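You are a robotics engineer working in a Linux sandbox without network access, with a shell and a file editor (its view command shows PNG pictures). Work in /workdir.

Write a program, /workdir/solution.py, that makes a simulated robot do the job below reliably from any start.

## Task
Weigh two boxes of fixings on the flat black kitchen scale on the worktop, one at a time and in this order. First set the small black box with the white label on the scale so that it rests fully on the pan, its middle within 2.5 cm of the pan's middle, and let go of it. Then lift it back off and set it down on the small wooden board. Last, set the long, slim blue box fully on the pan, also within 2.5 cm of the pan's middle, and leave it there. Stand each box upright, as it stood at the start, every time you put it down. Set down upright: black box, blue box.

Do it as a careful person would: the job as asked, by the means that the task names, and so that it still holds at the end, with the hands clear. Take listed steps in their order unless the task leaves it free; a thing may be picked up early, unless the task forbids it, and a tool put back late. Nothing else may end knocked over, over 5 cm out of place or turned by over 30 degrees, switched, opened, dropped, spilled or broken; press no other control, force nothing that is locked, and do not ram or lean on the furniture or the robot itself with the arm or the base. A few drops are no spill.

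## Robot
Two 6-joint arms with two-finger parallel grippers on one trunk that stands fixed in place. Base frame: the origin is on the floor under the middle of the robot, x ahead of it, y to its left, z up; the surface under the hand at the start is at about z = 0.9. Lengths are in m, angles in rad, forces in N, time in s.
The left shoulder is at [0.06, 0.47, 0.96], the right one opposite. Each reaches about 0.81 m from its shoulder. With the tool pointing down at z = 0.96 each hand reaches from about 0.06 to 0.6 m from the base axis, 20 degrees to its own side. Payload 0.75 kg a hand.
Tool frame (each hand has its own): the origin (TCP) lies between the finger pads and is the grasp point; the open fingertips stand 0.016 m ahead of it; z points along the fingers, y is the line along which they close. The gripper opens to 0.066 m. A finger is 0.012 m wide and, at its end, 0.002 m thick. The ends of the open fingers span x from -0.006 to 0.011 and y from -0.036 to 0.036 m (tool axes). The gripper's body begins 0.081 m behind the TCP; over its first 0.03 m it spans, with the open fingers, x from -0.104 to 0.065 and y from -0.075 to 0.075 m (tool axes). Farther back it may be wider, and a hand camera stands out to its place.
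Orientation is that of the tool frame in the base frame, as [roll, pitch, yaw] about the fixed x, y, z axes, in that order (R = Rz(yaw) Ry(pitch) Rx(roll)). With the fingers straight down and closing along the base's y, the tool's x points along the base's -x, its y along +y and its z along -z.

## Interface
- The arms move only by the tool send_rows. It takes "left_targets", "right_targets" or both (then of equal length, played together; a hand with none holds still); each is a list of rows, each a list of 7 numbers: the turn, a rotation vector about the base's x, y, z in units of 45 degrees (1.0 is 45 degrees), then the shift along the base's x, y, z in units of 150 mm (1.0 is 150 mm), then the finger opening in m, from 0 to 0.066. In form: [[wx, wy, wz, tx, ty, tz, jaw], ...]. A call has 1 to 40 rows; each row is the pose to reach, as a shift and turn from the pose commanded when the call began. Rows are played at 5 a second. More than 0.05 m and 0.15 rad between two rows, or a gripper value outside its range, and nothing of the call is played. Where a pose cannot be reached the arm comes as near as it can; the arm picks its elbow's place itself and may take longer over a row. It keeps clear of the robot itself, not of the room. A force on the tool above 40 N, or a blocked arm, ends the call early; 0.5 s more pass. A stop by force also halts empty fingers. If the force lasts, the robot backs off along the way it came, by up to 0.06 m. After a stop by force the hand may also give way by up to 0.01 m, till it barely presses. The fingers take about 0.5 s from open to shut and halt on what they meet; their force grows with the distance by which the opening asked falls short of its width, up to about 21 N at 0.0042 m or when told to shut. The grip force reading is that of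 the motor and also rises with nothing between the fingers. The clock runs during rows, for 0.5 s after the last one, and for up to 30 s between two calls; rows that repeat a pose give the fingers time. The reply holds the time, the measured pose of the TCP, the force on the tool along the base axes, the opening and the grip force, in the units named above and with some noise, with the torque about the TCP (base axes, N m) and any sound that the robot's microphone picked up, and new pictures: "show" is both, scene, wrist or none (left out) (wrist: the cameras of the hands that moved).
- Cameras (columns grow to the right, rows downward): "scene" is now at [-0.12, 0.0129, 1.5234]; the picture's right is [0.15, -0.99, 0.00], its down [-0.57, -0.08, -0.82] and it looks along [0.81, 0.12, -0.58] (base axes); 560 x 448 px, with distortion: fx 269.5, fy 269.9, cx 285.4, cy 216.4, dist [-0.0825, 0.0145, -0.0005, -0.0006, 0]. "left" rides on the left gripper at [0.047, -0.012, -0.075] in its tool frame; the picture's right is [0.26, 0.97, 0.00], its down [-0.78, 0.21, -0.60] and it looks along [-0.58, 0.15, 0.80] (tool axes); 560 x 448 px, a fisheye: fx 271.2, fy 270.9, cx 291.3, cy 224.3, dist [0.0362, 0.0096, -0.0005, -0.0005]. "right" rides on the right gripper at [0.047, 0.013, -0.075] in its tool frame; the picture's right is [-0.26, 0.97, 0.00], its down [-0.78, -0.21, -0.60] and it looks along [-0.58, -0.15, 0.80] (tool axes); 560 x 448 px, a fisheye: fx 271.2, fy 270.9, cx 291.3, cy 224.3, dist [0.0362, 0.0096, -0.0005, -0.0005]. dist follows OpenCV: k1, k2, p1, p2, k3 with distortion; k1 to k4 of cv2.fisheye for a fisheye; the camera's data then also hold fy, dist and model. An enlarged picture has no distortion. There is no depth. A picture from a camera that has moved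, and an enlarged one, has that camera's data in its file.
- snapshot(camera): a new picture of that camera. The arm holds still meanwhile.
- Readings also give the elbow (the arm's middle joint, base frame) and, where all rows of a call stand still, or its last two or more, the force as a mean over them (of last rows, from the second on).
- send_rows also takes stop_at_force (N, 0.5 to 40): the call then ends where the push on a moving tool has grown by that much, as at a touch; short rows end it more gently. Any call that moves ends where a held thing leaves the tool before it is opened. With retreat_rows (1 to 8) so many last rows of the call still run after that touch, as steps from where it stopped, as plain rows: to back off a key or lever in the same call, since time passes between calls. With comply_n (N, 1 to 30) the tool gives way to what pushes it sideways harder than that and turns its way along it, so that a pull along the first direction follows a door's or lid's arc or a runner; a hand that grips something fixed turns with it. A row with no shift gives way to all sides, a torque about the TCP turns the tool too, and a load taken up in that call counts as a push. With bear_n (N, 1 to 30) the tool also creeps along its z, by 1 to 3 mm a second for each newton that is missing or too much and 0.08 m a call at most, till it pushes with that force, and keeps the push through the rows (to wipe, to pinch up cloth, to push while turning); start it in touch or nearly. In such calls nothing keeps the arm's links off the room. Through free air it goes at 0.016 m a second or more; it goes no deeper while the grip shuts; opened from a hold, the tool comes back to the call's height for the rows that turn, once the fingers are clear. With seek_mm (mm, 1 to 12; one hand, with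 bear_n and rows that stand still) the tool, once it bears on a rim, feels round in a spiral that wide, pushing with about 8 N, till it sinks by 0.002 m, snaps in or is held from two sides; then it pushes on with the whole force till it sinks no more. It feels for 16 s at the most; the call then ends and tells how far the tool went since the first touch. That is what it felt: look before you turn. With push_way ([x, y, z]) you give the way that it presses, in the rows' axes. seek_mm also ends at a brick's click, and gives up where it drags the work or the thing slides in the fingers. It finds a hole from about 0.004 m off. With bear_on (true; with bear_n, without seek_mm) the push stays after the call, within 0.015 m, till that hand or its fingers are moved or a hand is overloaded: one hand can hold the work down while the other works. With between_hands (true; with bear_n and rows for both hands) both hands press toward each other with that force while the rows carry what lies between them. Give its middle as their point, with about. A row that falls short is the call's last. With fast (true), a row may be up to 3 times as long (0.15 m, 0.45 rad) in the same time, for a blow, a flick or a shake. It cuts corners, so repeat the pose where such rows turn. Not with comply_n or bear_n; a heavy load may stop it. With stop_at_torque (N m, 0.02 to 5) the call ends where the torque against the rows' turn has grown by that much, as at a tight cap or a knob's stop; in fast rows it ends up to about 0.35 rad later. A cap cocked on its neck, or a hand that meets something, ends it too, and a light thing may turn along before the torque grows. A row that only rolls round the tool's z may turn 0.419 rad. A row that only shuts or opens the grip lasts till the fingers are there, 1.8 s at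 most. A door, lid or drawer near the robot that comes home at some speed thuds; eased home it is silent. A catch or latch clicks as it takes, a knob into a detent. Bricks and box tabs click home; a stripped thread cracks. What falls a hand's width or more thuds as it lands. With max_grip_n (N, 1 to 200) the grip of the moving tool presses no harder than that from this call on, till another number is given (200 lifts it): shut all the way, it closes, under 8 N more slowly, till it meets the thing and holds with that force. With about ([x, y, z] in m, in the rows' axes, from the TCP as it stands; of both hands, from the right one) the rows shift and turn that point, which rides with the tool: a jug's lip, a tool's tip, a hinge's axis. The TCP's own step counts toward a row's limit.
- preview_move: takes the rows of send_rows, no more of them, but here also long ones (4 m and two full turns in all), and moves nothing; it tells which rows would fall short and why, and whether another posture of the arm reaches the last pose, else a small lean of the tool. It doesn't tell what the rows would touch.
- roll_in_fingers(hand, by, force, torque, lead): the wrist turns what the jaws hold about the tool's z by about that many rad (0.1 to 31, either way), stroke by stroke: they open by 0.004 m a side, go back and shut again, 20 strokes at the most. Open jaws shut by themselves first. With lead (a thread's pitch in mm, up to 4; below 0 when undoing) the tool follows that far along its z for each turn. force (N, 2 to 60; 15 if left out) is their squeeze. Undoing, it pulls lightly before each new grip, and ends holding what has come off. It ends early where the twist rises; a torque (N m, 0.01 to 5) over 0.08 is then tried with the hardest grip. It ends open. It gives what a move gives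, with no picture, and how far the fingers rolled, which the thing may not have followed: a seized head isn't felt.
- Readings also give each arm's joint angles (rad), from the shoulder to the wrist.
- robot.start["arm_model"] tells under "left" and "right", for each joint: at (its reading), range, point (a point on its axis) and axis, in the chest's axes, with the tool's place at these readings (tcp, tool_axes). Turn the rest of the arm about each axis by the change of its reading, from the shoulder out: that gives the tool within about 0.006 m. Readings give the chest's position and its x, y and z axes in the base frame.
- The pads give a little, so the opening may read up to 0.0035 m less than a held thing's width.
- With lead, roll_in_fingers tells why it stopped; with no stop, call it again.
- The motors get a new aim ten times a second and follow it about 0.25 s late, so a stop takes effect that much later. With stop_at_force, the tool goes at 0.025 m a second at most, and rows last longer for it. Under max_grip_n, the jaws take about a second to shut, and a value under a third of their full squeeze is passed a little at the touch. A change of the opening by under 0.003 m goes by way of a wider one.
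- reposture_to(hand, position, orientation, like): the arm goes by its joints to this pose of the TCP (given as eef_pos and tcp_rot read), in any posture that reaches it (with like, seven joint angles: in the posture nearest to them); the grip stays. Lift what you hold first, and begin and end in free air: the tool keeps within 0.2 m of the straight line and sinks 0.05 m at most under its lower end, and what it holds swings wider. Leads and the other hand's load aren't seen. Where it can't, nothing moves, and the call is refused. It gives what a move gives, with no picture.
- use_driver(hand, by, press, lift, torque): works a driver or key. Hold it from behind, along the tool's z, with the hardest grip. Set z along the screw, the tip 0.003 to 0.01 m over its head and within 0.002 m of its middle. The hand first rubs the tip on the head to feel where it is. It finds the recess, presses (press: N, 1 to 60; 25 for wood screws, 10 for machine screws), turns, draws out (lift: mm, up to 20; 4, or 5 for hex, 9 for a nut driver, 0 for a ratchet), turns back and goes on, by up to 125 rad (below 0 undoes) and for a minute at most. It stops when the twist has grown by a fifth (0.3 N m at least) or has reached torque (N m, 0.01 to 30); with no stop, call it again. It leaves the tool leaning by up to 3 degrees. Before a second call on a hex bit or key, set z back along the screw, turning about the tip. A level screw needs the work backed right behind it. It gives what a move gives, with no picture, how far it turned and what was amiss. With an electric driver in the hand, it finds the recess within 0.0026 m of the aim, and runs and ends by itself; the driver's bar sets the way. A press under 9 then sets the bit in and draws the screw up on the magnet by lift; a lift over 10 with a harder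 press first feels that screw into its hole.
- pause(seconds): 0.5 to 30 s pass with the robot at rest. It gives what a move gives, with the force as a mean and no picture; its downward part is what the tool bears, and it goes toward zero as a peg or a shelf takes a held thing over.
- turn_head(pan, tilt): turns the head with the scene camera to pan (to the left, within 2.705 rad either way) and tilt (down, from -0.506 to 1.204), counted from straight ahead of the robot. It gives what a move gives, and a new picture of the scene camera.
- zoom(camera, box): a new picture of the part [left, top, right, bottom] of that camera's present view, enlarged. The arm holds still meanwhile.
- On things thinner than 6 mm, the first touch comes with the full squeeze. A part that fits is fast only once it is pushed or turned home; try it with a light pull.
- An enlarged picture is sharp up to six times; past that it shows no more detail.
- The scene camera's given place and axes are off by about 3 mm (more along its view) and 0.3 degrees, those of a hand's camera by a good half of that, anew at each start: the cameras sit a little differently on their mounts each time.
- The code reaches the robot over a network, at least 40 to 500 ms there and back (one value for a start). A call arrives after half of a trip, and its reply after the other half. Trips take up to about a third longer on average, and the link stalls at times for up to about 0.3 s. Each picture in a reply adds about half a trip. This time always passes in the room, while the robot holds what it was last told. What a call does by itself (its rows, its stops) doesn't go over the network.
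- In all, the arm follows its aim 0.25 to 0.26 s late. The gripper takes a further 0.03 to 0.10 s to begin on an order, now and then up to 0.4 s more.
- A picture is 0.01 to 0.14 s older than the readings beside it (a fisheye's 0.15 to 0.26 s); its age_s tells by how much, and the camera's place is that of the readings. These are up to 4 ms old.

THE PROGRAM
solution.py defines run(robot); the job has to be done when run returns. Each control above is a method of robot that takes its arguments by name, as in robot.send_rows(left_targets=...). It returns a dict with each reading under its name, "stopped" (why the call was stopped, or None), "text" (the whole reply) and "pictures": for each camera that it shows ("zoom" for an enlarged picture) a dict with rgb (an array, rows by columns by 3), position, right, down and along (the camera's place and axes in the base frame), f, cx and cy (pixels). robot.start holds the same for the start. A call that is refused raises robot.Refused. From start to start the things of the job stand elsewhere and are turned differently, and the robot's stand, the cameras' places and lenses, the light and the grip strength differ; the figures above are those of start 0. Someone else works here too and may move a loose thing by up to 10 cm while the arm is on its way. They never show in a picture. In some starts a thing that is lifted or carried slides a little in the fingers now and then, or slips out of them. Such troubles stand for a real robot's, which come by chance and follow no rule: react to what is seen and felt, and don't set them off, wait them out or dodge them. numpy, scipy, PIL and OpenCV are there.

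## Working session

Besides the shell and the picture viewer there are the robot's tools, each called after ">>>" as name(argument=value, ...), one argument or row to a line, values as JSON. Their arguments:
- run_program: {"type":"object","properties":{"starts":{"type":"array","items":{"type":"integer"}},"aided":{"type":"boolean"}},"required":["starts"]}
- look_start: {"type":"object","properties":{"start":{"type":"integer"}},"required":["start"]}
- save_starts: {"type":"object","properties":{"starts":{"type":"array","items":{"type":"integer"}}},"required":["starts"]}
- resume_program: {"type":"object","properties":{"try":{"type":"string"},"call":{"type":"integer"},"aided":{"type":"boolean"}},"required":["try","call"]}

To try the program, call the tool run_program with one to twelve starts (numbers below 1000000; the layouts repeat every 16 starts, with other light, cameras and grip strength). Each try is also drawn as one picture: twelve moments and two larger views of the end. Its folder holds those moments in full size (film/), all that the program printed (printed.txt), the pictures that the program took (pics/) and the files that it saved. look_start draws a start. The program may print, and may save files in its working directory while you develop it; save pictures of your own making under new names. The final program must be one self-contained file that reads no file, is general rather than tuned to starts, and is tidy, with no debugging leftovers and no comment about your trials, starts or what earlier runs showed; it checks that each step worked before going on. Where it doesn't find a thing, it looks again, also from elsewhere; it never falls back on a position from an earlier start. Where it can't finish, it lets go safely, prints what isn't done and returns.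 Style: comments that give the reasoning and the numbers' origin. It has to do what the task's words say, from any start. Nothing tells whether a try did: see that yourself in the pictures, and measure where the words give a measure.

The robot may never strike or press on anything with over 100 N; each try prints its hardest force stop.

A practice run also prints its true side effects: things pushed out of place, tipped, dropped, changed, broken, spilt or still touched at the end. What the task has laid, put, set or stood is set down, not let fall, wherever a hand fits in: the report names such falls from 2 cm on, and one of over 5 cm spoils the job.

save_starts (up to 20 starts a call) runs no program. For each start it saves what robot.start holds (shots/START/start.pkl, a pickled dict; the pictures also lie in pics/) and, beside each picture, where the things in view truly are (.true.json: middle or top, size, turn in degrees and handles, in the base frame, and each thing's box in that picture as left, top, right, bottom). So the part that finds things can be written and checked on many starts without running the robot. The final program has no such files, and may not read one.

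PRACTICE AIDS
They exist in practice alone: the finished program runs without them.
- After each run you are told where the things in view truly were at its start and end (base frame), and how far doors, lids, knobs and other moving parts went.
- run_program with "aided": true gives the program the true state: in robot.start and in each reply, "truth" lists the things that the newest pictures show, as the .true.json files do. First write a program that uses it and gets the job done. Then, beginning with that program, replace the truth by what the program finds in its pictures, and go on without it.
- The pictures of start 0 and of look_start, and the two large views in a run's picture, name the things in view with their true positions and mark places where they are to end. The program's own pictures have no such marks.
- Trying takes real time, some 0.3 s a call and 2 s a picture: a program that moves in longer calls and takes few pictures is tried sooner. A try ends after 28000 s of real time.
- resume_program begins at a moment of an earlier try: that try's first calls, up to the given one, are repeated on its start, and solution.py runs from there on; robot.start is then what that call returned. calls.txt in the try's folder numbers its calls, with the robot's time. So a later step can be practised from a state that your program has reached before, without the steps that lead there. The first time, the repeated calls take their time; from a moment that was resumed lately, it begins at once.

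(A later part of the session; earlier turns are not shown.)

View /tmp/s.png

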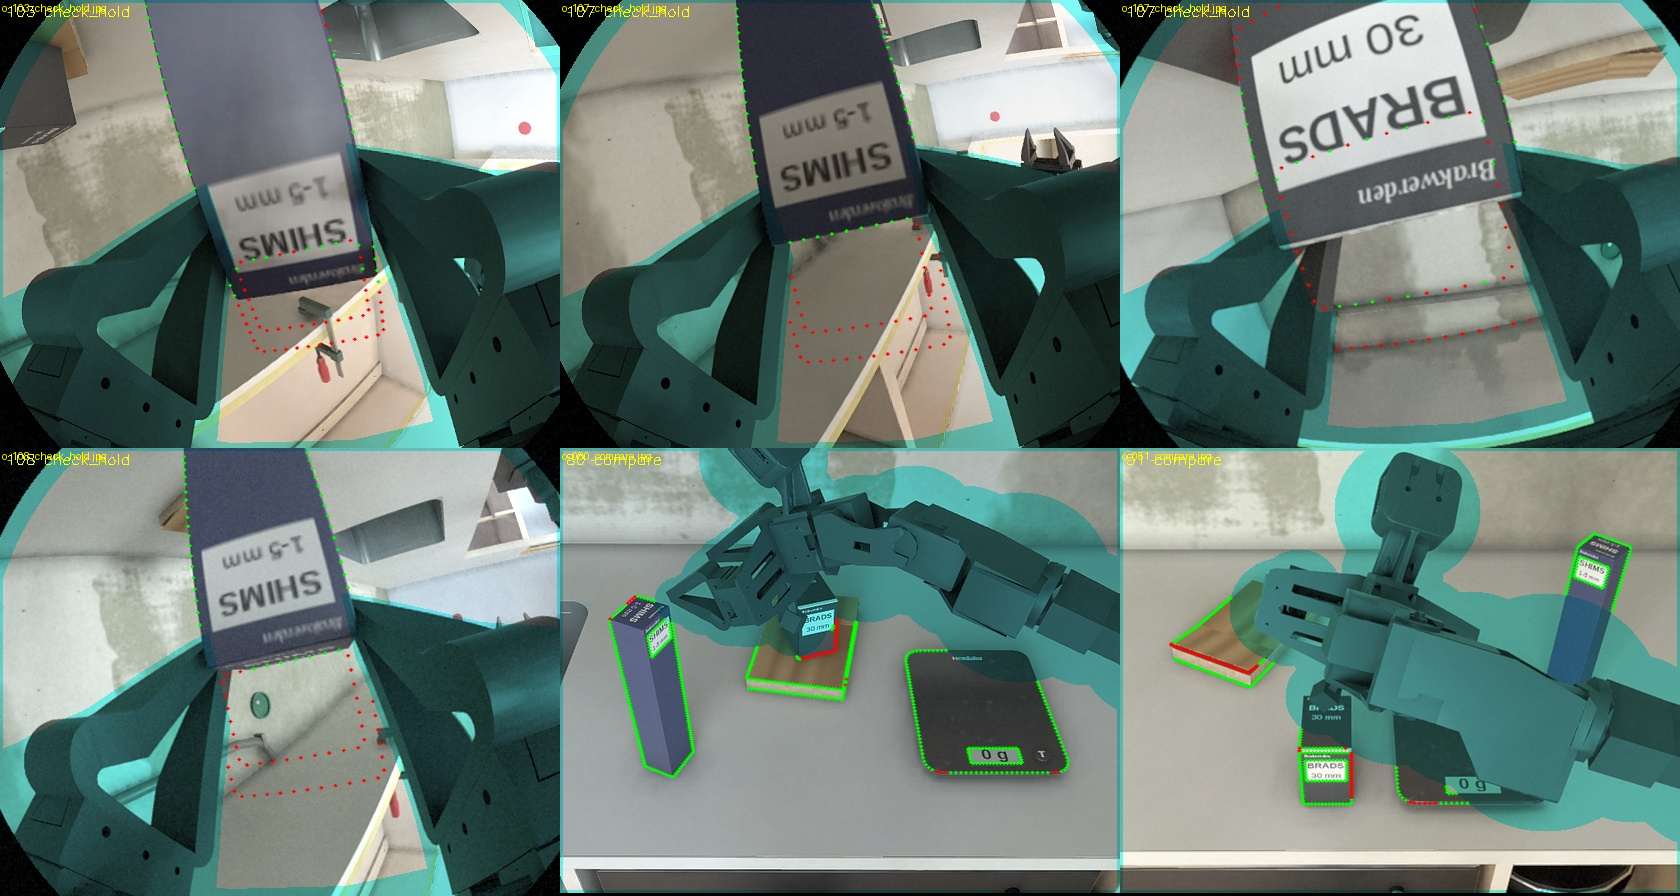

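```bash
cd /workdir/dev; wc -l p*.py; cat p1_geo.py p2_vis.py
```

```text
   90 p1_geo.py
  363 p2_vis.py
   96 p3_find.py
  236 p4_arm.py
  131 p5_scene.py
  280 p6_plan.py
  207 p7_job.py
   38 pt.py
 1441 total
import contextlib
import itertools
from collections import namedtuple

import cv2
import numpy as np
from scipy import ndimage
from scipy.linalg import block_diag
from scipy.spatial.transform import Rotation

DEG = np.pi / 180
UP = np.array([0.0, 0.0, 1.0])
WORKTOP_Z = 0.9


class Setback(Exception):
    """A step did not work out: make things safe, look afresh and try again."""


# ---------------------------------------------------------------------------
# Poses are 4 x 4 matrices; most helpers also take stacks of them.
# A "twist" is a small change of pose: rotation vector, then shift, in base axes.
# ---------------------------------------------------------------------------

def turn(axis, angle):
    """Rotation matrices about the x (0), y (1) or z (2) axis."""
    angle = np.asarray(angle, float)
    i, j = (axis + 1) % 3, (axis + 2) % 3
    rot = np.zeros(angle.shape + (3, 3))
    rot[..., axis, axis] = 1
    rot[..., i, i] = rot[..., j, j] = np.cos(angle)
    rot[..., j, i] = np.sin(angle)
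    rot[..., i, j] = -rot[..., j, i]
    return rot


def make_pose(rot, place):
    rot, place = np.asarray(rot, float), np.asarray(place, float)
    pose = np.zeros(np.broadcast_shapes(rot.shape[:-2], place.shape[:-1]) + (4, 4))
    pose[..., :3, :3], pose[..., :3, 3], pose[..., 3, 3] = rot, place, 1
    return pose


def shifted(pose, by):
    return make_pose(pose[..., :3, :3], pose[..., :3, 3] + by)


def to_world(pose, points):
    return points @ np.swapaxes(pose[..., :3, :3], -1, -2) + pose[..., None, :3, 3]


def to_local(pose, points):
    return (points - pose[..., None, :3, 3]) @ pose[..., :3, :3]


def twisted(pose, twist):
    """The pose, turned about its own origin and shifted."""
    twist = np.asarray(twist, float)
    rot = Rotation.from_rotvec(twist[..., :3].reshape(-1, 3)).as_matrix().reshape(twist.shape[:-1] + (3, 3))
    return make_pose(rot @ pose[..., :3, :3], pose[..., :3, 3] + twist[..., 3:])


def twist_between(start, end):
    rot = Rotation.from_matrix(end[..., :3, :3] @ np.swapaxes(start[..., :3, :3], -1, -2))
    return np.concatenate([rot.as_rotvec(), end[..., :3, 3] - start[..., :3, 3]], -1)


def length(vectors):
    return np.linalg.norm(vectors, axis=-1)


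def unit(vectors):
    return vectors / (length(vectors)[..., None] + 1e-12)


def spread(tilt_deg, yaw_deg, across, height):
    """Standard deviations of a twist, as a matrix that scales unit noise."""
    return np.diag([tilt_deg * DEG, tilt_deg * DEG, yaw_deg * DEG, across, across, height])


def tilt_of(pose):
    return np.arccos(np.clip(pose[..., 2, 2], -1, 1))


def righted(pose):
    """The pose, turned upright by the shortest way."""
    axis = unit(np.cross(pose[..., :3, 2], UP))
    return twisted(pose, np.concatenate([axis * tilt_of(pose)[..., None], 0 * axis], -1))


# ---------------------------------------------------------------------------
# What the things look like. Sizes and marks were measured on enlarged pictures.
# ---------------------------------------------------------------------------

# Colours are handled as (lightness, blueness) of the logarithm of RGB, so that
# differences do not depend on a camera's brightness or colour cast. Each of these
# weights makes the step from a thing's surroundings into the thing about +0.8.
DARK, BRIGHT, BLUE, WOOD, PALE_WOOD = (-1.0, 0.0), (0.8, 0.0), (-0.4, 1.5), (0.0, -2.0), (0.0, -3.0)
CHANNELS = np.array([[1 / 3, -0.5], [1 / 3, -0.5], [1 / 3, 1.0]], np.float32)

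# An edge sample: its place, the piece of edge that it stands for, the normals of the
# two faces that meet there, and its contrast. The border of a flat patch such as a
# label has its outward direction in place of the second normal.
EDGE = np.dtype([("at", float, 3), ("step", float, 3), ("face", float, 3),
                 ("side", float, 3), ("flat", bool), ("contrast", float, 2)])


def edge(start, end, face, side, contrast, flat=False, spacing=0.004):
    start, end = np.asarray(start, float), np.asarray(end, float)
    count = max(1, round(length(end - start) / spacing))
    samples = np.zeros(count, EDGE)
    samples["step"] = (end - start) / count
    samples["at"] = start + samples["step"] * (np.arange(count)[:, None] + 0.5)
    samples["face"], samples["side"] = face, side
    samples["flat"], samples["contrast"] = flat, contrast
    return samples


def block_edges(size, contrast):
    half, axes, edges = np.array(size) / 2, np.eye(3), []
    for k, a, b in itertools.product(range(3), (-1, 1), (-1, 1)):
        face, side = a * axes[k - 1], b * axes[k - 2]
        edges.append(edge((face + side - axes[k]) * half, (face + side + axes[k]) * half,
                          face, side, contrast))
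    return edges


def patch_edges(middle, face, width, height, contrast):
    """The border of a rectangle on a face; its width lies along the thing's x."""
    across = np.array([width / 2, 0, 0])
    upward = np.cross(face, [1, 0, 0]) * height / 2
    return [edge(middle + out - along, middle + out + along, face, unit(out), contrast, True)
            for out, along in ((across, upward), (-across, upward),
                               (upward, across), (-upward, across))]


def plate_edges(size, radius):
    """The rim of the scale's round-cornered glass plate. The housing under it is set
    back, and hides behind the near rim only when seen from steeper than about 35 degrees."""
    half, rim = np.array(size) / 2, []
    for quarter, part in itertools.product(range(4), np.linspace(0, 1, 4)):
        corner = np.sign(turn(2, (quarter + 0.5) * np.pi / 2)[:, 0]) * (half - radius)
        rim.append(corner + radius * turn(2, (quarter + part) * np.pi / 2)[:, 0]
                   + UP * (half[2] - 0.001))
    return [edge(a, b, UP, 0.6 * unit(np.cross(b - a, UP)) - 0.8 * UP, DARK, spacing=0.006)
            for a, b in zip(rim, rim[1:] + rim[:1])]


def board_edges(size):
    """The board's foot, and the rim of its veneer, which lifts by 7 mm over its last 6 cm."""
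    x, y, z = np.array(size) / 2
    side = np.array([[-x, -y, z], [x - 0.06, -y, z], [x, -y, z + 0.007]])
    rim = [*side, *side[::-1] * [1, -1, 1]]
    return ([edge(a, b, UP, unit(np.cross(b - a, UP)), WOOD, True) for a, b in zip(rim, rim[1:] + rim[:1])]
            + [line for line in block_edges(size, PALE_WOOD) if (line["face"][0] + line["side"][0]) @ UP < 0])


class Thing:
    """A block with its origin in its middle and its z up when it stands as it should."""

    def __init__(self, name, size, colour, edges):
        self.name = name
        self.half = np.array(size) / 2
        self.colour = np.array(colour)      # lightness and blueness beside the worktop's
        self.edges = np.concatenate(edges)
        self.corners = np.array(list(itertools.product((-1, 1), repeat=3))) * self.half
        # Points on its upright edges and faces, for judging how near it comes to other things.
        self.rim = np.array(list(itertools.product((-1, 0, 1), (-1, 0, 1), (-1, 0)))) * self.half

    def lowest(self, pose):
        return to_world(pose, self.corners)[..., 2].min(-1)

    def apart(self, pose, other):
        """How far a corner moves at most from one pose to the other."""
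        return length(to_world(pose, self.corners) - to_world(other, self.corners)).max(-1)

    def distance(self, pose, points):
        beyond = np.abs(to_local(pose, points)) - self.half
        return length(np.maximum(beyond, 0)) + np.minimum(beyond.max(-1), 0)

    def hides(self, pose, eye, points, margin=0.002):
        """Which of the points lie behind this thing, seen from the eye?"""
        origin = to_local(pose, eye[None])[0]
        ray = to_local(pose, points) - origin + 1e-12
        half = self.half + [margin, margin, 0]
        one, other = (-half - origin) / ray, (half - origin) / ray
        enters, leaves = np.minimum(one, other).max(-1), np.maximum(one, other).min(-1)
        return (enters < leaves) & (leaves > 0) & (enters < 1 - 0.005 / length(ray))


def labelled_box(name, size, colour, contrast, lip=()):
    """Both boxes bear a white label on their y faces: 0.815 by 0.607 of the box's width,
    with its middle 0.527 of that width under the top. A lip takes the place of a top edge."""
    width, depth, height = size
    edges = block_edges(size, contrast)
    if lip:
        edges = [*lip, *(line for line in edges if (line["face"][0] + line["side"][0]) @ [0, -1, 1] < 2)]
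    for face in (np.array([0, -1, 0]), np.array([0, 1, 0])):
        middle = face * depth / 2 + UP * (height / 2 - 0.527 * width)
        edges += patch_edges(middle, face, 0.815 * width, 0.607 * width, BRIGHT)
    return Thing(name, size, colour, edges)


WHITE_LIP = [edge([-0.027, y, z], [0.027, y, z], face, side, BRIGHT, True) for y, z, face, side in (
    (-0.045, 0.0418, [0, -0.9, 0.43], [0, -0.43, -0.9]), (-0.0395, 0.0429, UP, [0, 1, 0]))]
BLACK_BOX = labelled_box("black box", (0.055, 0.090, 0.085), (-1.05, 0.08), DARK, WHITE_LIP)
BLUE_BOX = labelled_box("blue box", (0.045, 0.040, 0.220), (-0.55, 0.44), BLUE)
SCALE = Thing("scale", (0.170, 0.220, 0.018), (-1.15, 0.02),
              plate_edges((0.170, 0.220, 0.018), 0.02)
              + patch_edges(np.array([0, -0.085, 0.009]), UP, 0.060, 0.024, BRIGHT))
BOARD = Thing("board", (0.200, 0.130, 0.018), (-0.43, -0.47), board_edges((0.200, 0.130, 0.018)))
THINGS = (BLUE_BOX, SCALE, BOARD, BLACK_BOX)        # in the order in which they are best found
BOXES = (BLACK_BOX, BLUE_BOX)


# The outline of a fully open finger and of the rail behind it as the hand's camera sees
# them (tool axes), triangulated from the two hands' mirrored cameras.
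FINGER_OUTLINE = np.array([[0.0217, 0.0519, -0.0404], [0.0088, 0.0332, 0.0137], [0, 0.0326, 0.0129],
                           [-0.0256, 0.0399, -0.0529], [-0.03, 0.04, -0.1], [0.03, 0.08, -0.1],
                           [0.03, 0.06, -0.06]])
RAIL_OUTLINE = np.array([[0, -0.07, -0.071], [0, 0.07, -0.071], [0, 0.07, -0.1], [0, -0.07, -0.1]])


def finger_edges():
    edges = []
    for sign in (-1, 1):
        heel, tip, toe, root = FINGER_OUTLINE[:4] * [1, sign, 1]
        face = [0.3, -sign, -0.3]
        edges += [edge(heel, tip, face, [1, 0, 0.3], DARK, True, 0.002),
                  edge(tip, toe, face, [0, 0, 1], DARK, True, 0.002),
                  edge(toe, root, face, [-1, 0, 0.3], DARK, True, 0.002)]
    return edges


FINGERS = Thing("fingers", (0, 0, 0), (0, 0), finger_edges())


# ---------------------------------------------------------------------------
# Pictures, and fitting the things' edges to them
# ---------------------------------------------------------------------------

def camera_pose(picture):
    axes = np.array([picture["right"], picture["down"], picture["along"]]).T
    return make_pose(Rotation.from_matrix(axes).as_matrix(), picture["position"])


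class View:
    """A picture with its camera, and a mask of the parts that the robot covers."""

    def __init__(self, picture, pose=None):
        self.picture = picture
        self.pose = camera_pose(picture) if pose is None else pose
        self.rgb = cv2.GaussianBlur(np.asarray(picture["rgb"], np.float32), (0, 0), 0.7) + 5
        self.border = np.ones(self.rgb.shape[:2], np.uint8)
        self.border[3:-3, 3:-3] = 0
        if picture.get("model") == "fisheye":       # black beyond 64 degrees off the axis
            rows, columns = np.indices(self.border.shape)
            off_axis = np.hypot(columns - picture["cx"], rows - picture["cy"])
            self.border[off_axis > 1.12 * picture["f"]] = 1
        self.covered = self.border.copy()

    def project(self, points):
        picture = self.picture
        x, y, z = np.moveaxis((points - self.pose[:3, 3]) @ self.pose[:3, :3], -1, 0)
        k = picture.get("dist")
        if picture.get("model") == "fisheye":
            radius = np.hypot(x, y) + 1e-12
            angle = np.minimum(np.arctan2(radius, z), 1.9)
            gain = angle * np.polyval([k[3], k[2], k[1], k[0], 1], angle ** 2) / radius
            x, y = x * gain, y * gain
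        else:
            x, y = x / np.maximum(z, 0.02), y / np.maximum(z, 0.02)
            if k is not None:
                r2 = np.minimum(x * x + y * y, 4)
                gain = np.polyval([k[4], k[1], k[0], 1], r2) + 2 * (k[2] * y + k[3] * x)
                x, y = x * gain + k[3] * r2, y * gain + k[2] * r2
        return np.stack([picture["f"] * x + picture["cx"],
                         picture.get("fy", picture["f"]) * y + picture["cy"]], -1)

    @staticmethod
    def read(image, pixels):
        columns = np.clip(pixels[..., 0] + 0.5, 0, image.shape[1] - 1).astype(int)
        rows = np.clip(pixels[..., 1] + 0.5, 0, image.shape[0] - 1).astype(int)
        return image[rows, columns]

    def tones(self, blur):
        return np.log(cv2.GaussianBlur(self.rgb, (0, 0), blur)) @ CHANNELS

    def cover_outline(self, points, margin_px):
        """Mask what lies within a closed line through the points."""
        line = np.linspace(points, np.roll(points, -1, 0), 8, axis=1).reshape(-1, 3)
        pixels = np.round(self.project(line)).astype(np.int32)
        cv2.fillPoly(self.covered, [pixels], 1)
        cv2.polylines(self.covered, [pixels], True, 1, 2 * margin_px)

    def cover_thing(self, thing, pose, margin, covered=1):
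        points = thing.edges["at"] * (1 + margin / thing.half)
        pixels = np.clip(self.project(to_world(pose, points)), -9999, 9999)
        cv2.fillConvexPoly(self.covered, cv2.convexHull(pixels.astype(np.int32)), covered)
        self.covered |= self.border

    def cover_balls(self, middles, radii):
        pixels = self.project(middles)
        rims = self.project(middles[:, None] + radii[:, None, None] * self.pose[:3, :3].T)
        right, down, along = length(rims - pixels[:, None]).T
        for pixel, size in zip(pixels, np.hypot(np.maximum(right, down), along)):
            cv2.circle(self.covered, (round(pixel[0]), round(pixel[1])), round(min(size, 300)), 1, -1)

    def outline(self, thing, pose, others, edges=None):
        """For each edge sample of a thing (at one pose or many): its place, pixel, outward
        direction and length in the picture, whether it belongs to the outline or to a
        patch that faces the camera, and whether nothing hides it then."""
        edges = thing.edges if edges is None else edges
        eye = self.pose[:3, 3]
        toward = unit(to_local(pose, eye[None]) - edges["at"])
        face, side = (toward * edges["face"]).sum(-1), (toward * edges["side"]).sum(-1)
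        shown = np.where(edges["flat"], face > 0.2, face * side < 0)
        outward = edges["side"] + edges["face"] * ~edges["flat"][:, None]
        points = to_world(pose, edges["at"])
        pixels = self.project(points)
        along = 10 * (self.project(to_world(pose, edges["at"] + 0.1 * edges["step"])) - pixels)
        out = self.project(to_world(pose, edges["at"] + 0.0005 * outward)) - pixels
        normal = unit(along[..., ::-1] * [1, -1])
        normal *= np.sign((normal * out).sum(-1))[..., None]
        seen = shown & (self.read(self.covered, pixels) == 0)
        for other, where in others.items():
            if other is not thing:
                seen &= ~other.hides(where, eye, points)
                if length(other.colour - thing.colour) < 0.3:   # black on black has no outline
                    seen &= edges["flat"] | ~other.hides(where, eye, eye + 9 * (points - eye))
        return points, pixels, normal, length(along), shown, seen

    def step_across(self, tones, pixels, normal, contrast, gap):
        """How far (0 to 1) the picture shows the expected step at these samples."""
        step = self.read(tones, pixels - gap * normal) - self.read(tones, pixels + gap * normal)
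        return np.clip((step * contrast).sum(-1) / 0.6, -0.3, 1)

    def nearest_edges(self, pixels, normal, contrast, reach):
        """Distance (px, outward) from each sample to its edge, and whether there is one."""
        offsets = np.arange(-reach - 2, reach + 2.1, 0.5)
        grid = (pixels[:, None] + offsets[:, None] * normal[:, None]).astype(np.float32)
        profile = cv2.remap(self.rgb, grid, None, cv2.INTER_LINEAR, borderMode=cv2.BORDER_REPLICATE)
        tone = ((profile / profile.mean(1, keepdims=True)) @ CHANNELS * contrast[:, None]).sum(-1)
        step = tone[:, :-6] + tone[:, 1:-5] - tone[:, 5:-1] - tone[:, 6:]
        offsets = offsets[3:-3]
        before, here, after = step[:, :-2], step[:, 1:-1], step[:, 2:]
        peaks = np.where((here >= before) & (here > after), here, 0)
        peaks[self.read(self.covered, grid[:, 4:-4]) > 0] = 0
        best = (np.minimum(peaks, 1) * (1 - 0.4 * np.abs(offsets[1:-1]) / reach)).argmax(1)
        before, here, after, peak = (a[np.arange(len(best)), best] for a in (before, here, after, peaks))
        between = np.clip(0.25 * (after - before) / (2 * here - before - after + 1e-9), -0.25, 0.25)
        return offsets[1:-1][best] + between, peak > 0.3


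class Fit:
    """Moves the camera and the things, each within its given spread, until the things'
    edges lie on edges in the picture. The camera turns about the pivot.

    poses: the things' poses afterwards.  twist, cov: the camera's change and its covariance.
    found, seen: for each thing, the pixels of edge that were matched and that were in view.
    """

    def __init__(self, view, poses, spreads, camera_spread=None, pivot=None):
        self.view, self.things = view, list(spreads)
        self.first_poses, self.poses = poses, dict(poses)
        self.pivot = view.pose if pivot is None else pivot
        self.mount = np.linalg.inv(self.pivot) @ view.pose
        self.scale = block_diag(np.zeros((6, 6)) if camera_spread is None else camera_spread,
                                *spreads.values())
        self.tones = {}
        results = [self.settle(guess) for guess in self.guesses()]
        self.score, state, information, self.found, self.seen = max(results, key=lambda r: r[0])
        self.strain = length(state)         # how many standard deviations it all moved
        self.twist = self.apply(state)[0]
        self.cov = (self.scale @ np.linalg.solve(information, self.scale.T))[:6, :6]

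    def share(self, *things):
        return sum(self.found[thing] for thing in things) / max(sum(self.seen[thing] for thing in things), 1)

    def merit(self, thing):
        """For choosing among fits: matched edge counts for, missing edge against."""
        return self.score - (self.seen[thing] - self.found[thing])

    def apply(self, state):
        twists = (self.scale @ state).reshape(-1, 6)
        self.view.pose = twisted(self.pivot, twists[0]) @ self.mount
        for thing, twist in zip(self.things, twists[1:]):
            self.poses[thing] = twisted(self.first_poses[thing], twist)
        return twists

    def samples(self, state):
        """The visible edge samples, and how their pixels move with the state."""
        pivot = self.pivot[:3, 3] + self.apply(state)[0, 3:]
        parts = []
        for index, thing in enumerate(self.things):
            *columns, _, seen = self.view.outline(thing, self.poses[thing], self.poses)
            points, pixels, normal, size = (column[seen] for column in columns)
            shift = (self.view.project(points[:, None] + 1e-5 * np.eye(3)) - pixels[:, None]) / 1e-5
            shift = np.swapaxes(shift, 1, 2)
            slope = np.zeros((len(points), 2, len(state)))
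            for block, sign, origin in ((0, -1, pivot), (index + 1, 1, self.poses[thing][:3, 3])):
                spin = np.cross((points - origin)[:, None], shift)
                slope[..., 6 * block:6 * block + 6] = sign * np.concatenate([spin, shift], -1)
            parts.append((pixels, normal, np.minimum(size, 8), thing.edges["contrast"][seen],
                          slope @ self.scale, np.full(len(points), index)))
        return [np.concatenate(column) for column in zip(*parts)]

    def guesses(self):
        """No change, and the best of some thousand random ones: the true edges may be
        too far off (30 px for a hand's camera) to be followed from where they are expected."""
        zero = np.zeros(len(self.scale))
        pixels, normal, size, contrast, slope, _ = self.samples(zero)
        if len(pixels) == 0:
            return [zero]
        pick = slice(None, None, len(pixels) // 150 + 1)
        pixels, normal, size, contrast, slope = (a[pick] for a in (pixels, normal, size, contrast, slope))
        gap = np.clip(np.median(length(length(slope))) / 4, 1.5, 5)
        tones = self.view.tones(gap / 2)
        random = np.random.default_rng(0)
        best = zero[None]
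        for width, count in ((1.2, 3000), (0.4, 1000), (0.15, 1000)):
            states = best[random.integers(len(best), size=count)]
            states = np.vstack([best, states + width * random.standard_normal(states.shape)])
            moved = pixels + (states @ slope.reshape(-1, len(zero)).T).reshape(len(states), -1, 2)
            step = self.view.step_across(tones, moved, normal, contrast, gap)
            step[self.view.read(self.view.covered, moved) > 0] = 0.2
            best = states[np.argsort(-(step @ size))[:20]]
        return [zero, best[0], best[5], best[19]]

    def settle(self, state):
        """Robust least squares, with an ever shorter search for each sample's edge."""
        information = np.eye(len(state))
        for reach in (7, 5, 3, 2.5, 2.5):
            pixels, normal, size, contrast, slope, owner = self.samples(state)
            if len(pixels) == 0:
                nothing = dict.fromkeys(self.things, 0)
                return -np.inf, state, information, nothing, nothing
            miss, has_edge = self.view.nearest_edges(pixels, normal, contrast, reach)
            slope = (slope * normal[..., None]).sum(1)
            change = np.zeros(len(state))
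            for _ in range(4):
                # Every 8 px of edge count as one measurement that is good to 0.7 px.
                weight = has_edge * size / 8 / 0.7 ** 2 / (1 + ((miss - slope @ change) / (0.5 * reach)) ** 2) ** 2
                information = np.eye(len(state)) + slope.T @ (weight[:, None] * slope)
                change = np.linalg.solve(information, slope.T @ (weight * miss) - state)
            state = state + change
        miss = np.abs(miss - slope @ change)
        matched = size * has_edge * (miss < 1.5)
        found = {thing: matched[owner == k].sum() for k, thing in enumerate(self.things)}
        seen = {thing: size[owner == k].sum() for k, thing in enumerate(self.things)}
        return matched @ (1 - miss / 3) - 2 * state @ state, state, information, found, seen
```

```bash
cd /workdir/dev; cat p3_find.py p4_arm.py
```

```text
# ---------------------------------------------------------------------------
# The worktop, and finding a thing anywhere on it
# ---------------------------------------------------------------------------

CELL = 0.01
GRID = np.stack(np.meshgrid(np.arange(0.22, 0.9, CELL), np.arange(-0.55, 0.551, CELL),
                            WORKTOP_Z, indexing="ij"), -1)[:, :, 0]


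def worktop_tone(view, tones):
    """The colour of the bare worktop: that of most cells in front of the robot."""
    pixels = view.project(GRID[(GRID[..., 0] > 0.4) & (np.abs(GRID[..., 1]) < 0.4)])
    return np.median(view.read(tones, pixels)[view.read(view.covered, pixels) == 0], 0)


class Worktop:
    """Which cells of GRID are surely worktop: those of an even grey that join the ground under
    the things, and are no nearer to the robot than the things are. Sunlight may brighten
    them a lot, whereas the sink is darker or bluer, and has a sharp rim."""

    def __init__(self, view, poses):
        self.eye = view.pose[:3, 3]
        pixels, tones = view.project(GRID), view.tones(1)
        light, blue = np.moveaxis(view.read(tones, pixels) - worktop_tone(view, tones), -1, 0)
        rough = length(view.read(cv2.morphologyEx(tones, cv2.MORPH_GRADIENT, np.ones((3, 3))), pixels))
        hidden = view.read(view.covered, pixels) > 0
        plain = (light > -0.45) & (blue < 0.1 + 0.3 * np.maximum(light, 0)) & (rough < 0.05) & ~hidden
        beside = np.min([thing.distance(pose, GRID) for thing, pose in poses.items()], 0)
        labels, _ = ndimage.label(ndimage.binary_opening(plain, np.ones((3, 3))) | (beside < 0.035))
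        bare = np.isin(labels, labels[beside < 0.01])
        # Cells in a thing's shadow or behind it are like the nearest one that is seen.
        for thing, pose in poses.items():
            hidden |= (beside < 0.06) | thing.hides(pose, self.eye, GRID, 0.025)
        nearest = ndimage.distance_transform_edt(hidden & ~bare, return_distances=False, return_indices=True)
        whole = ndimage.binary_fill_holes(bare[tuple(nearest)])         # the sink reaches beyond GRID
        front = min(to_world(pose, thing.corners)[:, 0].min() for thing, pose in poses.items())
        whole &= GRID[..., 0] > front - CELL
        self.margin = CELL * ndimage.distance_transform_edt(np.pad(whole, 1))[1:-1, 1:-1]

    def room(self, points):
        """How far the points are from the worktop's edges and from the sink."""
        return View.read(self.margin, ((points[..., :2] - GRID[0, 0, :2]) / CELL)[..., ::-1])


def rest_on_support(thing, pose, poses):
    """The pose, moved up or down onto what lies under its middle."""
    ground = np.full(pose.shape[:-2], WORKTOP_Z)
    for plate in (SCALE, BOARD):
        if plate in poses and thing not in (SCALE, BOARD):
            local = to_local(poses[plate], pose[..., None, :3, 3])[..., 0, :2]
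            ground = np.where((np.abs(local) < plate.half[:2]).all(-1),
                              WORKTOP_Z + 2 * plate.half[2], ground)
    return shifted(pose, (ground - thing.lowest(pose))[..., None] * UP)


def attitudes(fallen):
    """The ways in which a block may stand, or lie, at every 10 degrees."""
    sides = [np.eye(3)]
    if fallen:
        sides = [turn(axis, angle * DEG) for axis, angle in ((0, 90), (0, -90), (1, 90), (1, -90))]
    return [turn(2, yaw * DEG) @ side for side in sides for yaw in range(0, 360, 10)]


def search(view, thing, poses, fallen=False):
    """The best fit of a thing that rests anywhere in view, or None. Every place that shows
    its colour is tried in every attitude; the best few by their edges are then refined."""
    # Half a cell and half a step of turn put an edge up to 7 mm off; this is that in pixels.
    gap = 0.007 * view.picture["f"] / length(GRID.mean((0, 1)) - view.pose[:3, 3])
    tones = view.tones(gap / 2.5)
    alike = np.exp(-(((tones - worktop_tone(view, tones) - thing.colour) / [0.6, 0.22]) ** 2).sum(-1))
    nearby = cv2.blur(alike, (round(7 * gap),) * 2)
    edges = thing.edges[::len(thing.edges) // 70]
    tried, scores = [], []
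    for attitude in attitudes(fallen):
        where = rest_on_support(thing, make_pose(attitude, GRID.reshape(-1, 3)), poses)
        middle = view.project(where[:, :3, 3])
        inside = ((middle > 0) & (middle < view.covered.shape[::-1])).all(-1)
        where = where[inside & ((view.read(nearby, middle) > 0.15) | (view.read(view.covered, middle) > 0))]
        _, pixels, normal, size, shown, seen = view.outline(thing, where, poses, edges)
        step = view.step_across(tones, pixels, normal, edges["contrast"], gap)
        # The thing's own colour is inside its outline, and outside a bright mark.
        own_side = np.where(edges["contrast"][:, :1] > 0, gap, -gap)
        step = np.minimum(step, 2 * view.read(alike, pixels + own_side * normal))
        tried.append(where)
        scores.append(((step - 0.25) * size * seen).sum(-1) / np.sqrt((size * shown).sum(-1)))
    tried, scores = np.concatenate(tried), np.concatenate(scores)
    fits = []
    while len(fits) < 6 and len(scores):
        best = tried[scores.argmax()]
        fits.append(Fit(view, {**poses, thing: best}, {thing: spread(0, 6, 0.007, 0)}))
        apart = twist_between(best, tried)
        keep = (length(apart[:, :3]) > 25 * DEG) | (length(apart[:, 3:]) > 0.025)
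        tried, scores = tried[keep], scores[keep]
    return max(fits, key=lambda fit: fit.merit(thing), default=None)


# ---------------------------------------------------------------------------
# The arms
# ---------------------------------------------------------------------------

# Link lengths, the upper arm's crank and the joint ranges are those of the robot's
# arm_model. The ranges are cut by 0.05 to 0.1 rad, and by more where the wrist or the elbow
# would stretch out: with the elbow near 0.6 rad, friction alone reads as a force of 40 N.
UPPER_ARM, FOREARM, HAND, CRANK = 0.3059, 0.300, 0.1997, 0.1974
JOINT_LOW = np.array([-2.9, -1.7, 0.62, -2.9, 0.15, -2.9])
JOINT_HIGH = np.array([2.9, 1.17, 3.0, 2.9, 2.15, 2.9])
DEAD_BAND = np.array([3, 19, 10, 5, 5, 4]) / 1000       # rad that friction holds each joint back
OPEN = 0.066
PINCH = np.array([0.004, 0, 0.009])                     # where the flared fingers touch (tool axes)

# Balls (middle in tool axes, radius) around the open fingers, their rail, the camera,
# the motor block and the wrist; and around the arm, by their share of the link's length.
HAND_BALLS = np.array(
    [(x, sign * y, z, radius) for sign in (-1, 1) for x, y, z, radius in (
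        (0.004, 0.036, 0.008, 0.007), (0.003, 0.040, -0.012, 0.011), (0.002, 0.045, -0.032, 0.017),
        (0.012, 0.047, -0.055, 0.018), (-0.012, 0.047, -0.055, 0.018),
        (0, 0.06, -0.086, 0.022), (0, 0.025, -0.086, 0.022), (0.052, 0.013, -0.08, 0.016))]
    + [(-0.085, 0, -0.107, 0.033), (-0.045, 0, -0.118, 0.02), (-0.005, 0, -0.12, 0.033),
       (0, 0, -0.16, 0.042), (0, 0, -0.2, 0.04)])
FOREARM_BALLS = np.array([(0, 0.05), (0.13, 0.05), (0.3, 0.03), (0.43, 0.03), (0.57, 0.03),
                          (0.73, 0.05), (0.87, 0.04)])
UPPER_ARM_BALLS = np.array([(0.5, 0.045), (0.75, 0.045)])
BALL_RADII = np.concatenate([balls[:, -1] for balls in (HAND_BALLS, FOREARM_BALLS, UPPER_ARM_BALLS)])

# Metres per row (five rows a second).
FREE_PACE, CARRY_PACE, FINE_PACE = 0.028, 0.016, 0.007


def forward(joints):
    """The elbow's place and the tool's pose, from the shoulder."""
    q = np.moveaxis(joints, -1, 0)
    upper = turn(2, q[0]) @ turn(1, q[1] + CRANK - np.pi / 2)
    fore = turn(2, q[0]) @ turn(1, q[1] + q[2] - np.pi / 2)
    tool = fore @ turn(0, q[3]) @ turn(1, q[4]) @ turn(0, q[5]) @ turn(1, np.pi / 2)
    elbow = UPPER_ARM * upper[..., 0]
    return elbow, make_pose(tool, elbow + FOREARM * fore[..., 0] + HAND * tool[..., 2])


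def wrist_of(tool):
    return tool[..., :3, 3] - HAND * tool[..., :3, 2]


def inverse(tool):
    """Joint angles, elbow up, for a tool pose from the shoulder; stretched if it is too far."""
    x, y, z = np.moveaxis(wrist_of(tool), -1, 0)
    span, swing, rise = length(wrist_of(tool)), np.arctan2(y, x), np.arctan2(z, np.hypot(x, y))
    at_shoulder, at_wrist = (np.arccos(np.clip((near ** 2 + span ** 2 - far ** 2) / (2 * near * span), -1, 1))
                             for near, far in ((UPPER_ARM, FOREARM), (FOREARM, UPPER_ARM)))
    rest = turn(1, rise - at_wrist) @ turn(2, -swing) @ tool[..., :3, :3] @ turn(1, -np.pi / 2)
    return np.stack([swing, np.pi / 2 - rise - at_shoulder - CRANK, at_shoulder + at_wrist + CRANK,
                     np.arctan2(rest[..., 1, 0], -rest[..., 2, 0]), np.arccos(np.clip(rest[..., 0, 0], -1, 1)),
                     np.arctan2(rest[..., 0, 1], rest[..., 0, 2])], -1)


def way_along(path):
    """The running length of a path of joint angles. A radian counts as 0.3 m, which is about
    the proportion of a row's limits."""
    poses = forward(path)[1]
    steps = twist_between(poses[:-1], poses[1:])
    turning = np.maximum(length(steps[:, :3]), np.abs(np.diff(path, axis=0)).max(1))
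    return np.cumsum(np.r_[0, np.maximum(length(steps[:, 3:]), 0.3 * turning) + 1e-9])


class Arm:
    """One arm. The hand truly lies up to 6 degrees from where it is read, mostly through
    offsets in the wrist's joints. Every picture of its camera teaches a Kalman filter more
    of that error: six joint offsets, a twist of the shoulder and a twist of the tool.
    Joint angles are always as read, and poses always corrected."""

    def __init__(self, robot, name):
        self.robot, self.name = robot, name
        self.side = 1 if name == "left" else -1
        self.shoulder = np.array([0.06, 0.47 * self.side, 0]) + robot.start["chest position"]
        self.jaw = OPEN
        self.box = self.grip = None         # what it holds, and the tool's pose in that box's axes
        self.depth = 0                      # how far the open fingers have gone in toward a box
        self.lead = np.zeros(6)             # how far the joints' aim is ahead of them
        self.forget_error()
        self.given_mount = np.linalg.inv(self.note(robot.start)) @ camera_pose(robot.start["pictures"][name])
        self.mount = self.given_mount
        self.calibrate_mount(robot.start["pictures"][name])
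        self.last_look = self.tool

    def forget_error(self):
        self.error = np.zeros(18)
        self.cov = np.diag(np.repeat([0.011, 0.004, 0.007, 0.045, 0.04, 0.04, 0.006, 0.005, 0.003, 0.001],
                                     [1] * 6 + [3] * 4)) ** 2

    def note(self, reply):
        """Take over the readings; returns the tool's pose as read."""
        read = make_pose(Rotation.from_euler("xyz", reply[self.name + "_tcp_rot"]).as_matrix(),
                         reply[self.name + "_eef_pos"])
        self.joints = inverse(shifted(read, -self.shoulder))
        self.width, self.force = reply[self.name + "_width"], np.array(reply[self.name + "_ft_force"])
        return read

    def ends(self, error):
        return twisted(make_pose(np.eye(3), self.shoulder), error[6:12]), twisted(np.eye(4), error[12:])

    def pose_at(self, joints, error=None):
        error = self.error if error is None else error
        base, tip = self.ends(error)
        return base @ forward(joints + error[:6])[1] @ tip

    def joints_for(self, tool):
        base, tip = self.ends(self.error)
        return inverse(np.linalg.inv(base) @ tool @ np.linalg.inv(tip)) - self.error[:6]

    @property
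    def tool(self):
        return self.pose_at(self.joints)

    @property
    def box_pose(self):
        return self.tool @ np.linalg.inv(self.grip)

    def balls(self, joints):
        """The middles of the balls around the hand and the arm."""
        elbow, tool = forward(joints + self.error[:6])
        elbow, wrist = elbow[..., None, :], wrist_of(tool)[..., None, :]
        return to_world(self.ends(self.error)[0], np.concatenate(
            [to_world(tool, HAND_BALLS[:, :3]), elbow + (wrist - elbow) * FOREARM_BALLS[:, :1],
             elbow * UPPER_ARM_BALLS[:, :1]], -2))

    # ----- moving -----

    def send(self, rows):
        reply = self.robot.send_rows(**{self.name + "_targets": np.asarray(rows).tolist()})
        self.note(reply)
        return reply["stopped"]

    def play(self, points):
        """One call through these joint angles, a row for each but the first. Each joint's aim
        is led by most of its dead band, so that friction does not bend the way."""
        aims = [self.joints + self.lead]
        for before, point in itertools.pairwise(points):
            self.lead = np.clip(self.lead + np.clip(4 * (point - before), -DEAD_BAND, DEAD_BAND),
                                np.minimum(self.lead, -0.8 * DEAD_BAND), np.maximum(self.lead, 0.8 * DEAD_BAND))
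            aims.append(point + self.lead)
        poses = forward(np.array(aims + aims[-1:]))[1]
        rows = twist_between(poses[0], poses[1:]) / np.repeat([np.pi / 4, 0.15], 3)
        stopped = self.send(np.c_[rows, np.full(len(rows), self.jaw)])
        self.lead = np.clip(aims[-1] - self.joints, -DEAD_BAND, DEAD_BAND) * (not stopped)
        return stopped

    def follow(self, path, pace):
        """Move through these joint angles, easing in and out of each call."""
        path, stops = np.asarray(path), 0
        while len(path):
            path = np.vstack([self.joints, path])
            way = way_along(path)
            leg = way[-1] / np.ceil(way[-1] / (34 * pace))      # a call takes 40 rows at most
            count = int(leg / pace) + 3
            speed = np.minimum(np.minimum(np.arange(count), np.arange(count)[::-1]) + 1, 3)
            marks = leg * np.cumsum(np.r_[0, speed]) / speed.sum()
            stopped = self.play(np.stack([np.interp(marks, way, joint) for joint in path.T], -1))
            if self.box and not self.holds():
                raise Setback(f"the {self.box.name} slipped out of the fingers")
            if stopped:
                # Friction in a stretched arm reads as a force along it; anything else is a touch.
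                stops += 1
                across = np.cross(self.force, unit(wrist_of(forward(self.joints)[1])))
                if stops > 5 or self.joints[2] > 1.1 or length(across) > 18:
                    raise Setback(f"the {self.name} arm was {stopped}")
                leg = min(way[length(path - self.joints).argmin()], way[-2])
            path = path[way > leg + 1e-10]

    def go_straight(self, tool, pace=FINE_PACE):
        line = np.linspace(0, 1, 11)[1:, None] * twist_between(self.tool, tool)
        self.follow(self.joints_for(twisted(self.tool, line)), pace)

    def settle(self, tool):
        """Make up for what the soft joints leave over: to a millimetre along the fingers'
        travel, but only roughly otherwise, as friction is worth a centimetre in height."""
        for _ in range(3):
            miss = twist_between(self.tool, tool)
            sideways = miss[3:] @ tool[:3, 1]
            if length(miss[3:]) > 0.025:
                raise Setback(f"something holds the {self.name} arm back")
            if length(miss[3:]) > 0.007 or length(miss[:3]) > 1.5 * DEG:
                self.go_straight(tool)
            elif abs(sideways) > 0.0012:
                self.go_straight(shifted(self.tool, sideways * tool[:3, 1]))

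    def holds(self):
        return self.width > 2 * self.box.half.min() - 0.006

    def set_jaw(self, *openings):
        self.jaw = openings[-1]
        self.send([[0] * 6 + [opening] for opening in openings])

    # ----- seeing -----

    def calibrate_mount(self, picture):
        """The camera sits some millimetres off its given place; the open fingers show how."""
        view = View(picture, self.mount)
        in_camera_axes = block_diag(self.mount[:3, :3], self.mount[:3, :3])
        fit = Fit(view, {FINGERS: np.eye(4)}, {FINGERS: spread(0, 0, 0, 0)},
                  in_camera_axes @ spread(0.15, 0.15, 0.0015, 0.003))
        if fit.share(FINGERS) > 0.5:
            self.mount = view.pose

    def view(self):
        """A new picture of the hand's camera, with the fingers and their rail masked."""
        picture = self.robot.snapshot(camera=self.name)["pictures"][self.name]
        self.joints = inverse(shifted(camera_pose(picture) @ np.linalg.inv(self.given_mount), -self.shoulder))
        view = View(picture, self.mount)
        for sign in (-1, 1):
            view.cover_outline((FINGER_OUTLINE - [0, (OPEN - self.width) / 2, 0]) * [1, sign, 1], 5)
        view.cover_outline(RAIL_OUTLINE, 5)
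        view.pose = self.tool @ self.mount
        return view

    def locate(self, view, poses, spreads):
        """Fit the hand's pose, within what is still unknown of it, to the things in view.
        A fit that matches most of their edges is learnt from."""
        moved = twist_between(self.last_look, self.tool)
        self.last_look = self.tool
        # The model of the error is good to 0.3 degrees and 1.5 mm from one posture to the next.
        news = min(1.0, 0.1 + length(moved[:3]) + length(moved[3:]) / 0.2)
        self.cov[12:, 12:] += news * spread(0.3, 0.3, 0.0015, 0.0015) ** 2
        slope = twist_between(self.tool, np.array([self.pose_at(self.joints, self.error + 1e-5 * step)
                                                   for step in np.eye(18)])).T / 1e-5
        unknown = slope @ self.cov @ slope.T
        fit = Fit(view, poses, spreads, np.linalg.cholesky(unknown), self.tool)
        if fit.share(*spreads) > 0.55:
            gain = self.cov @ slope.T @ np.linalg.inv(unknown)
            self.error += gain @ fit.twist
            self.cov -= gain @ (unknown - fit.cov) @ gain.T
        return fit
```

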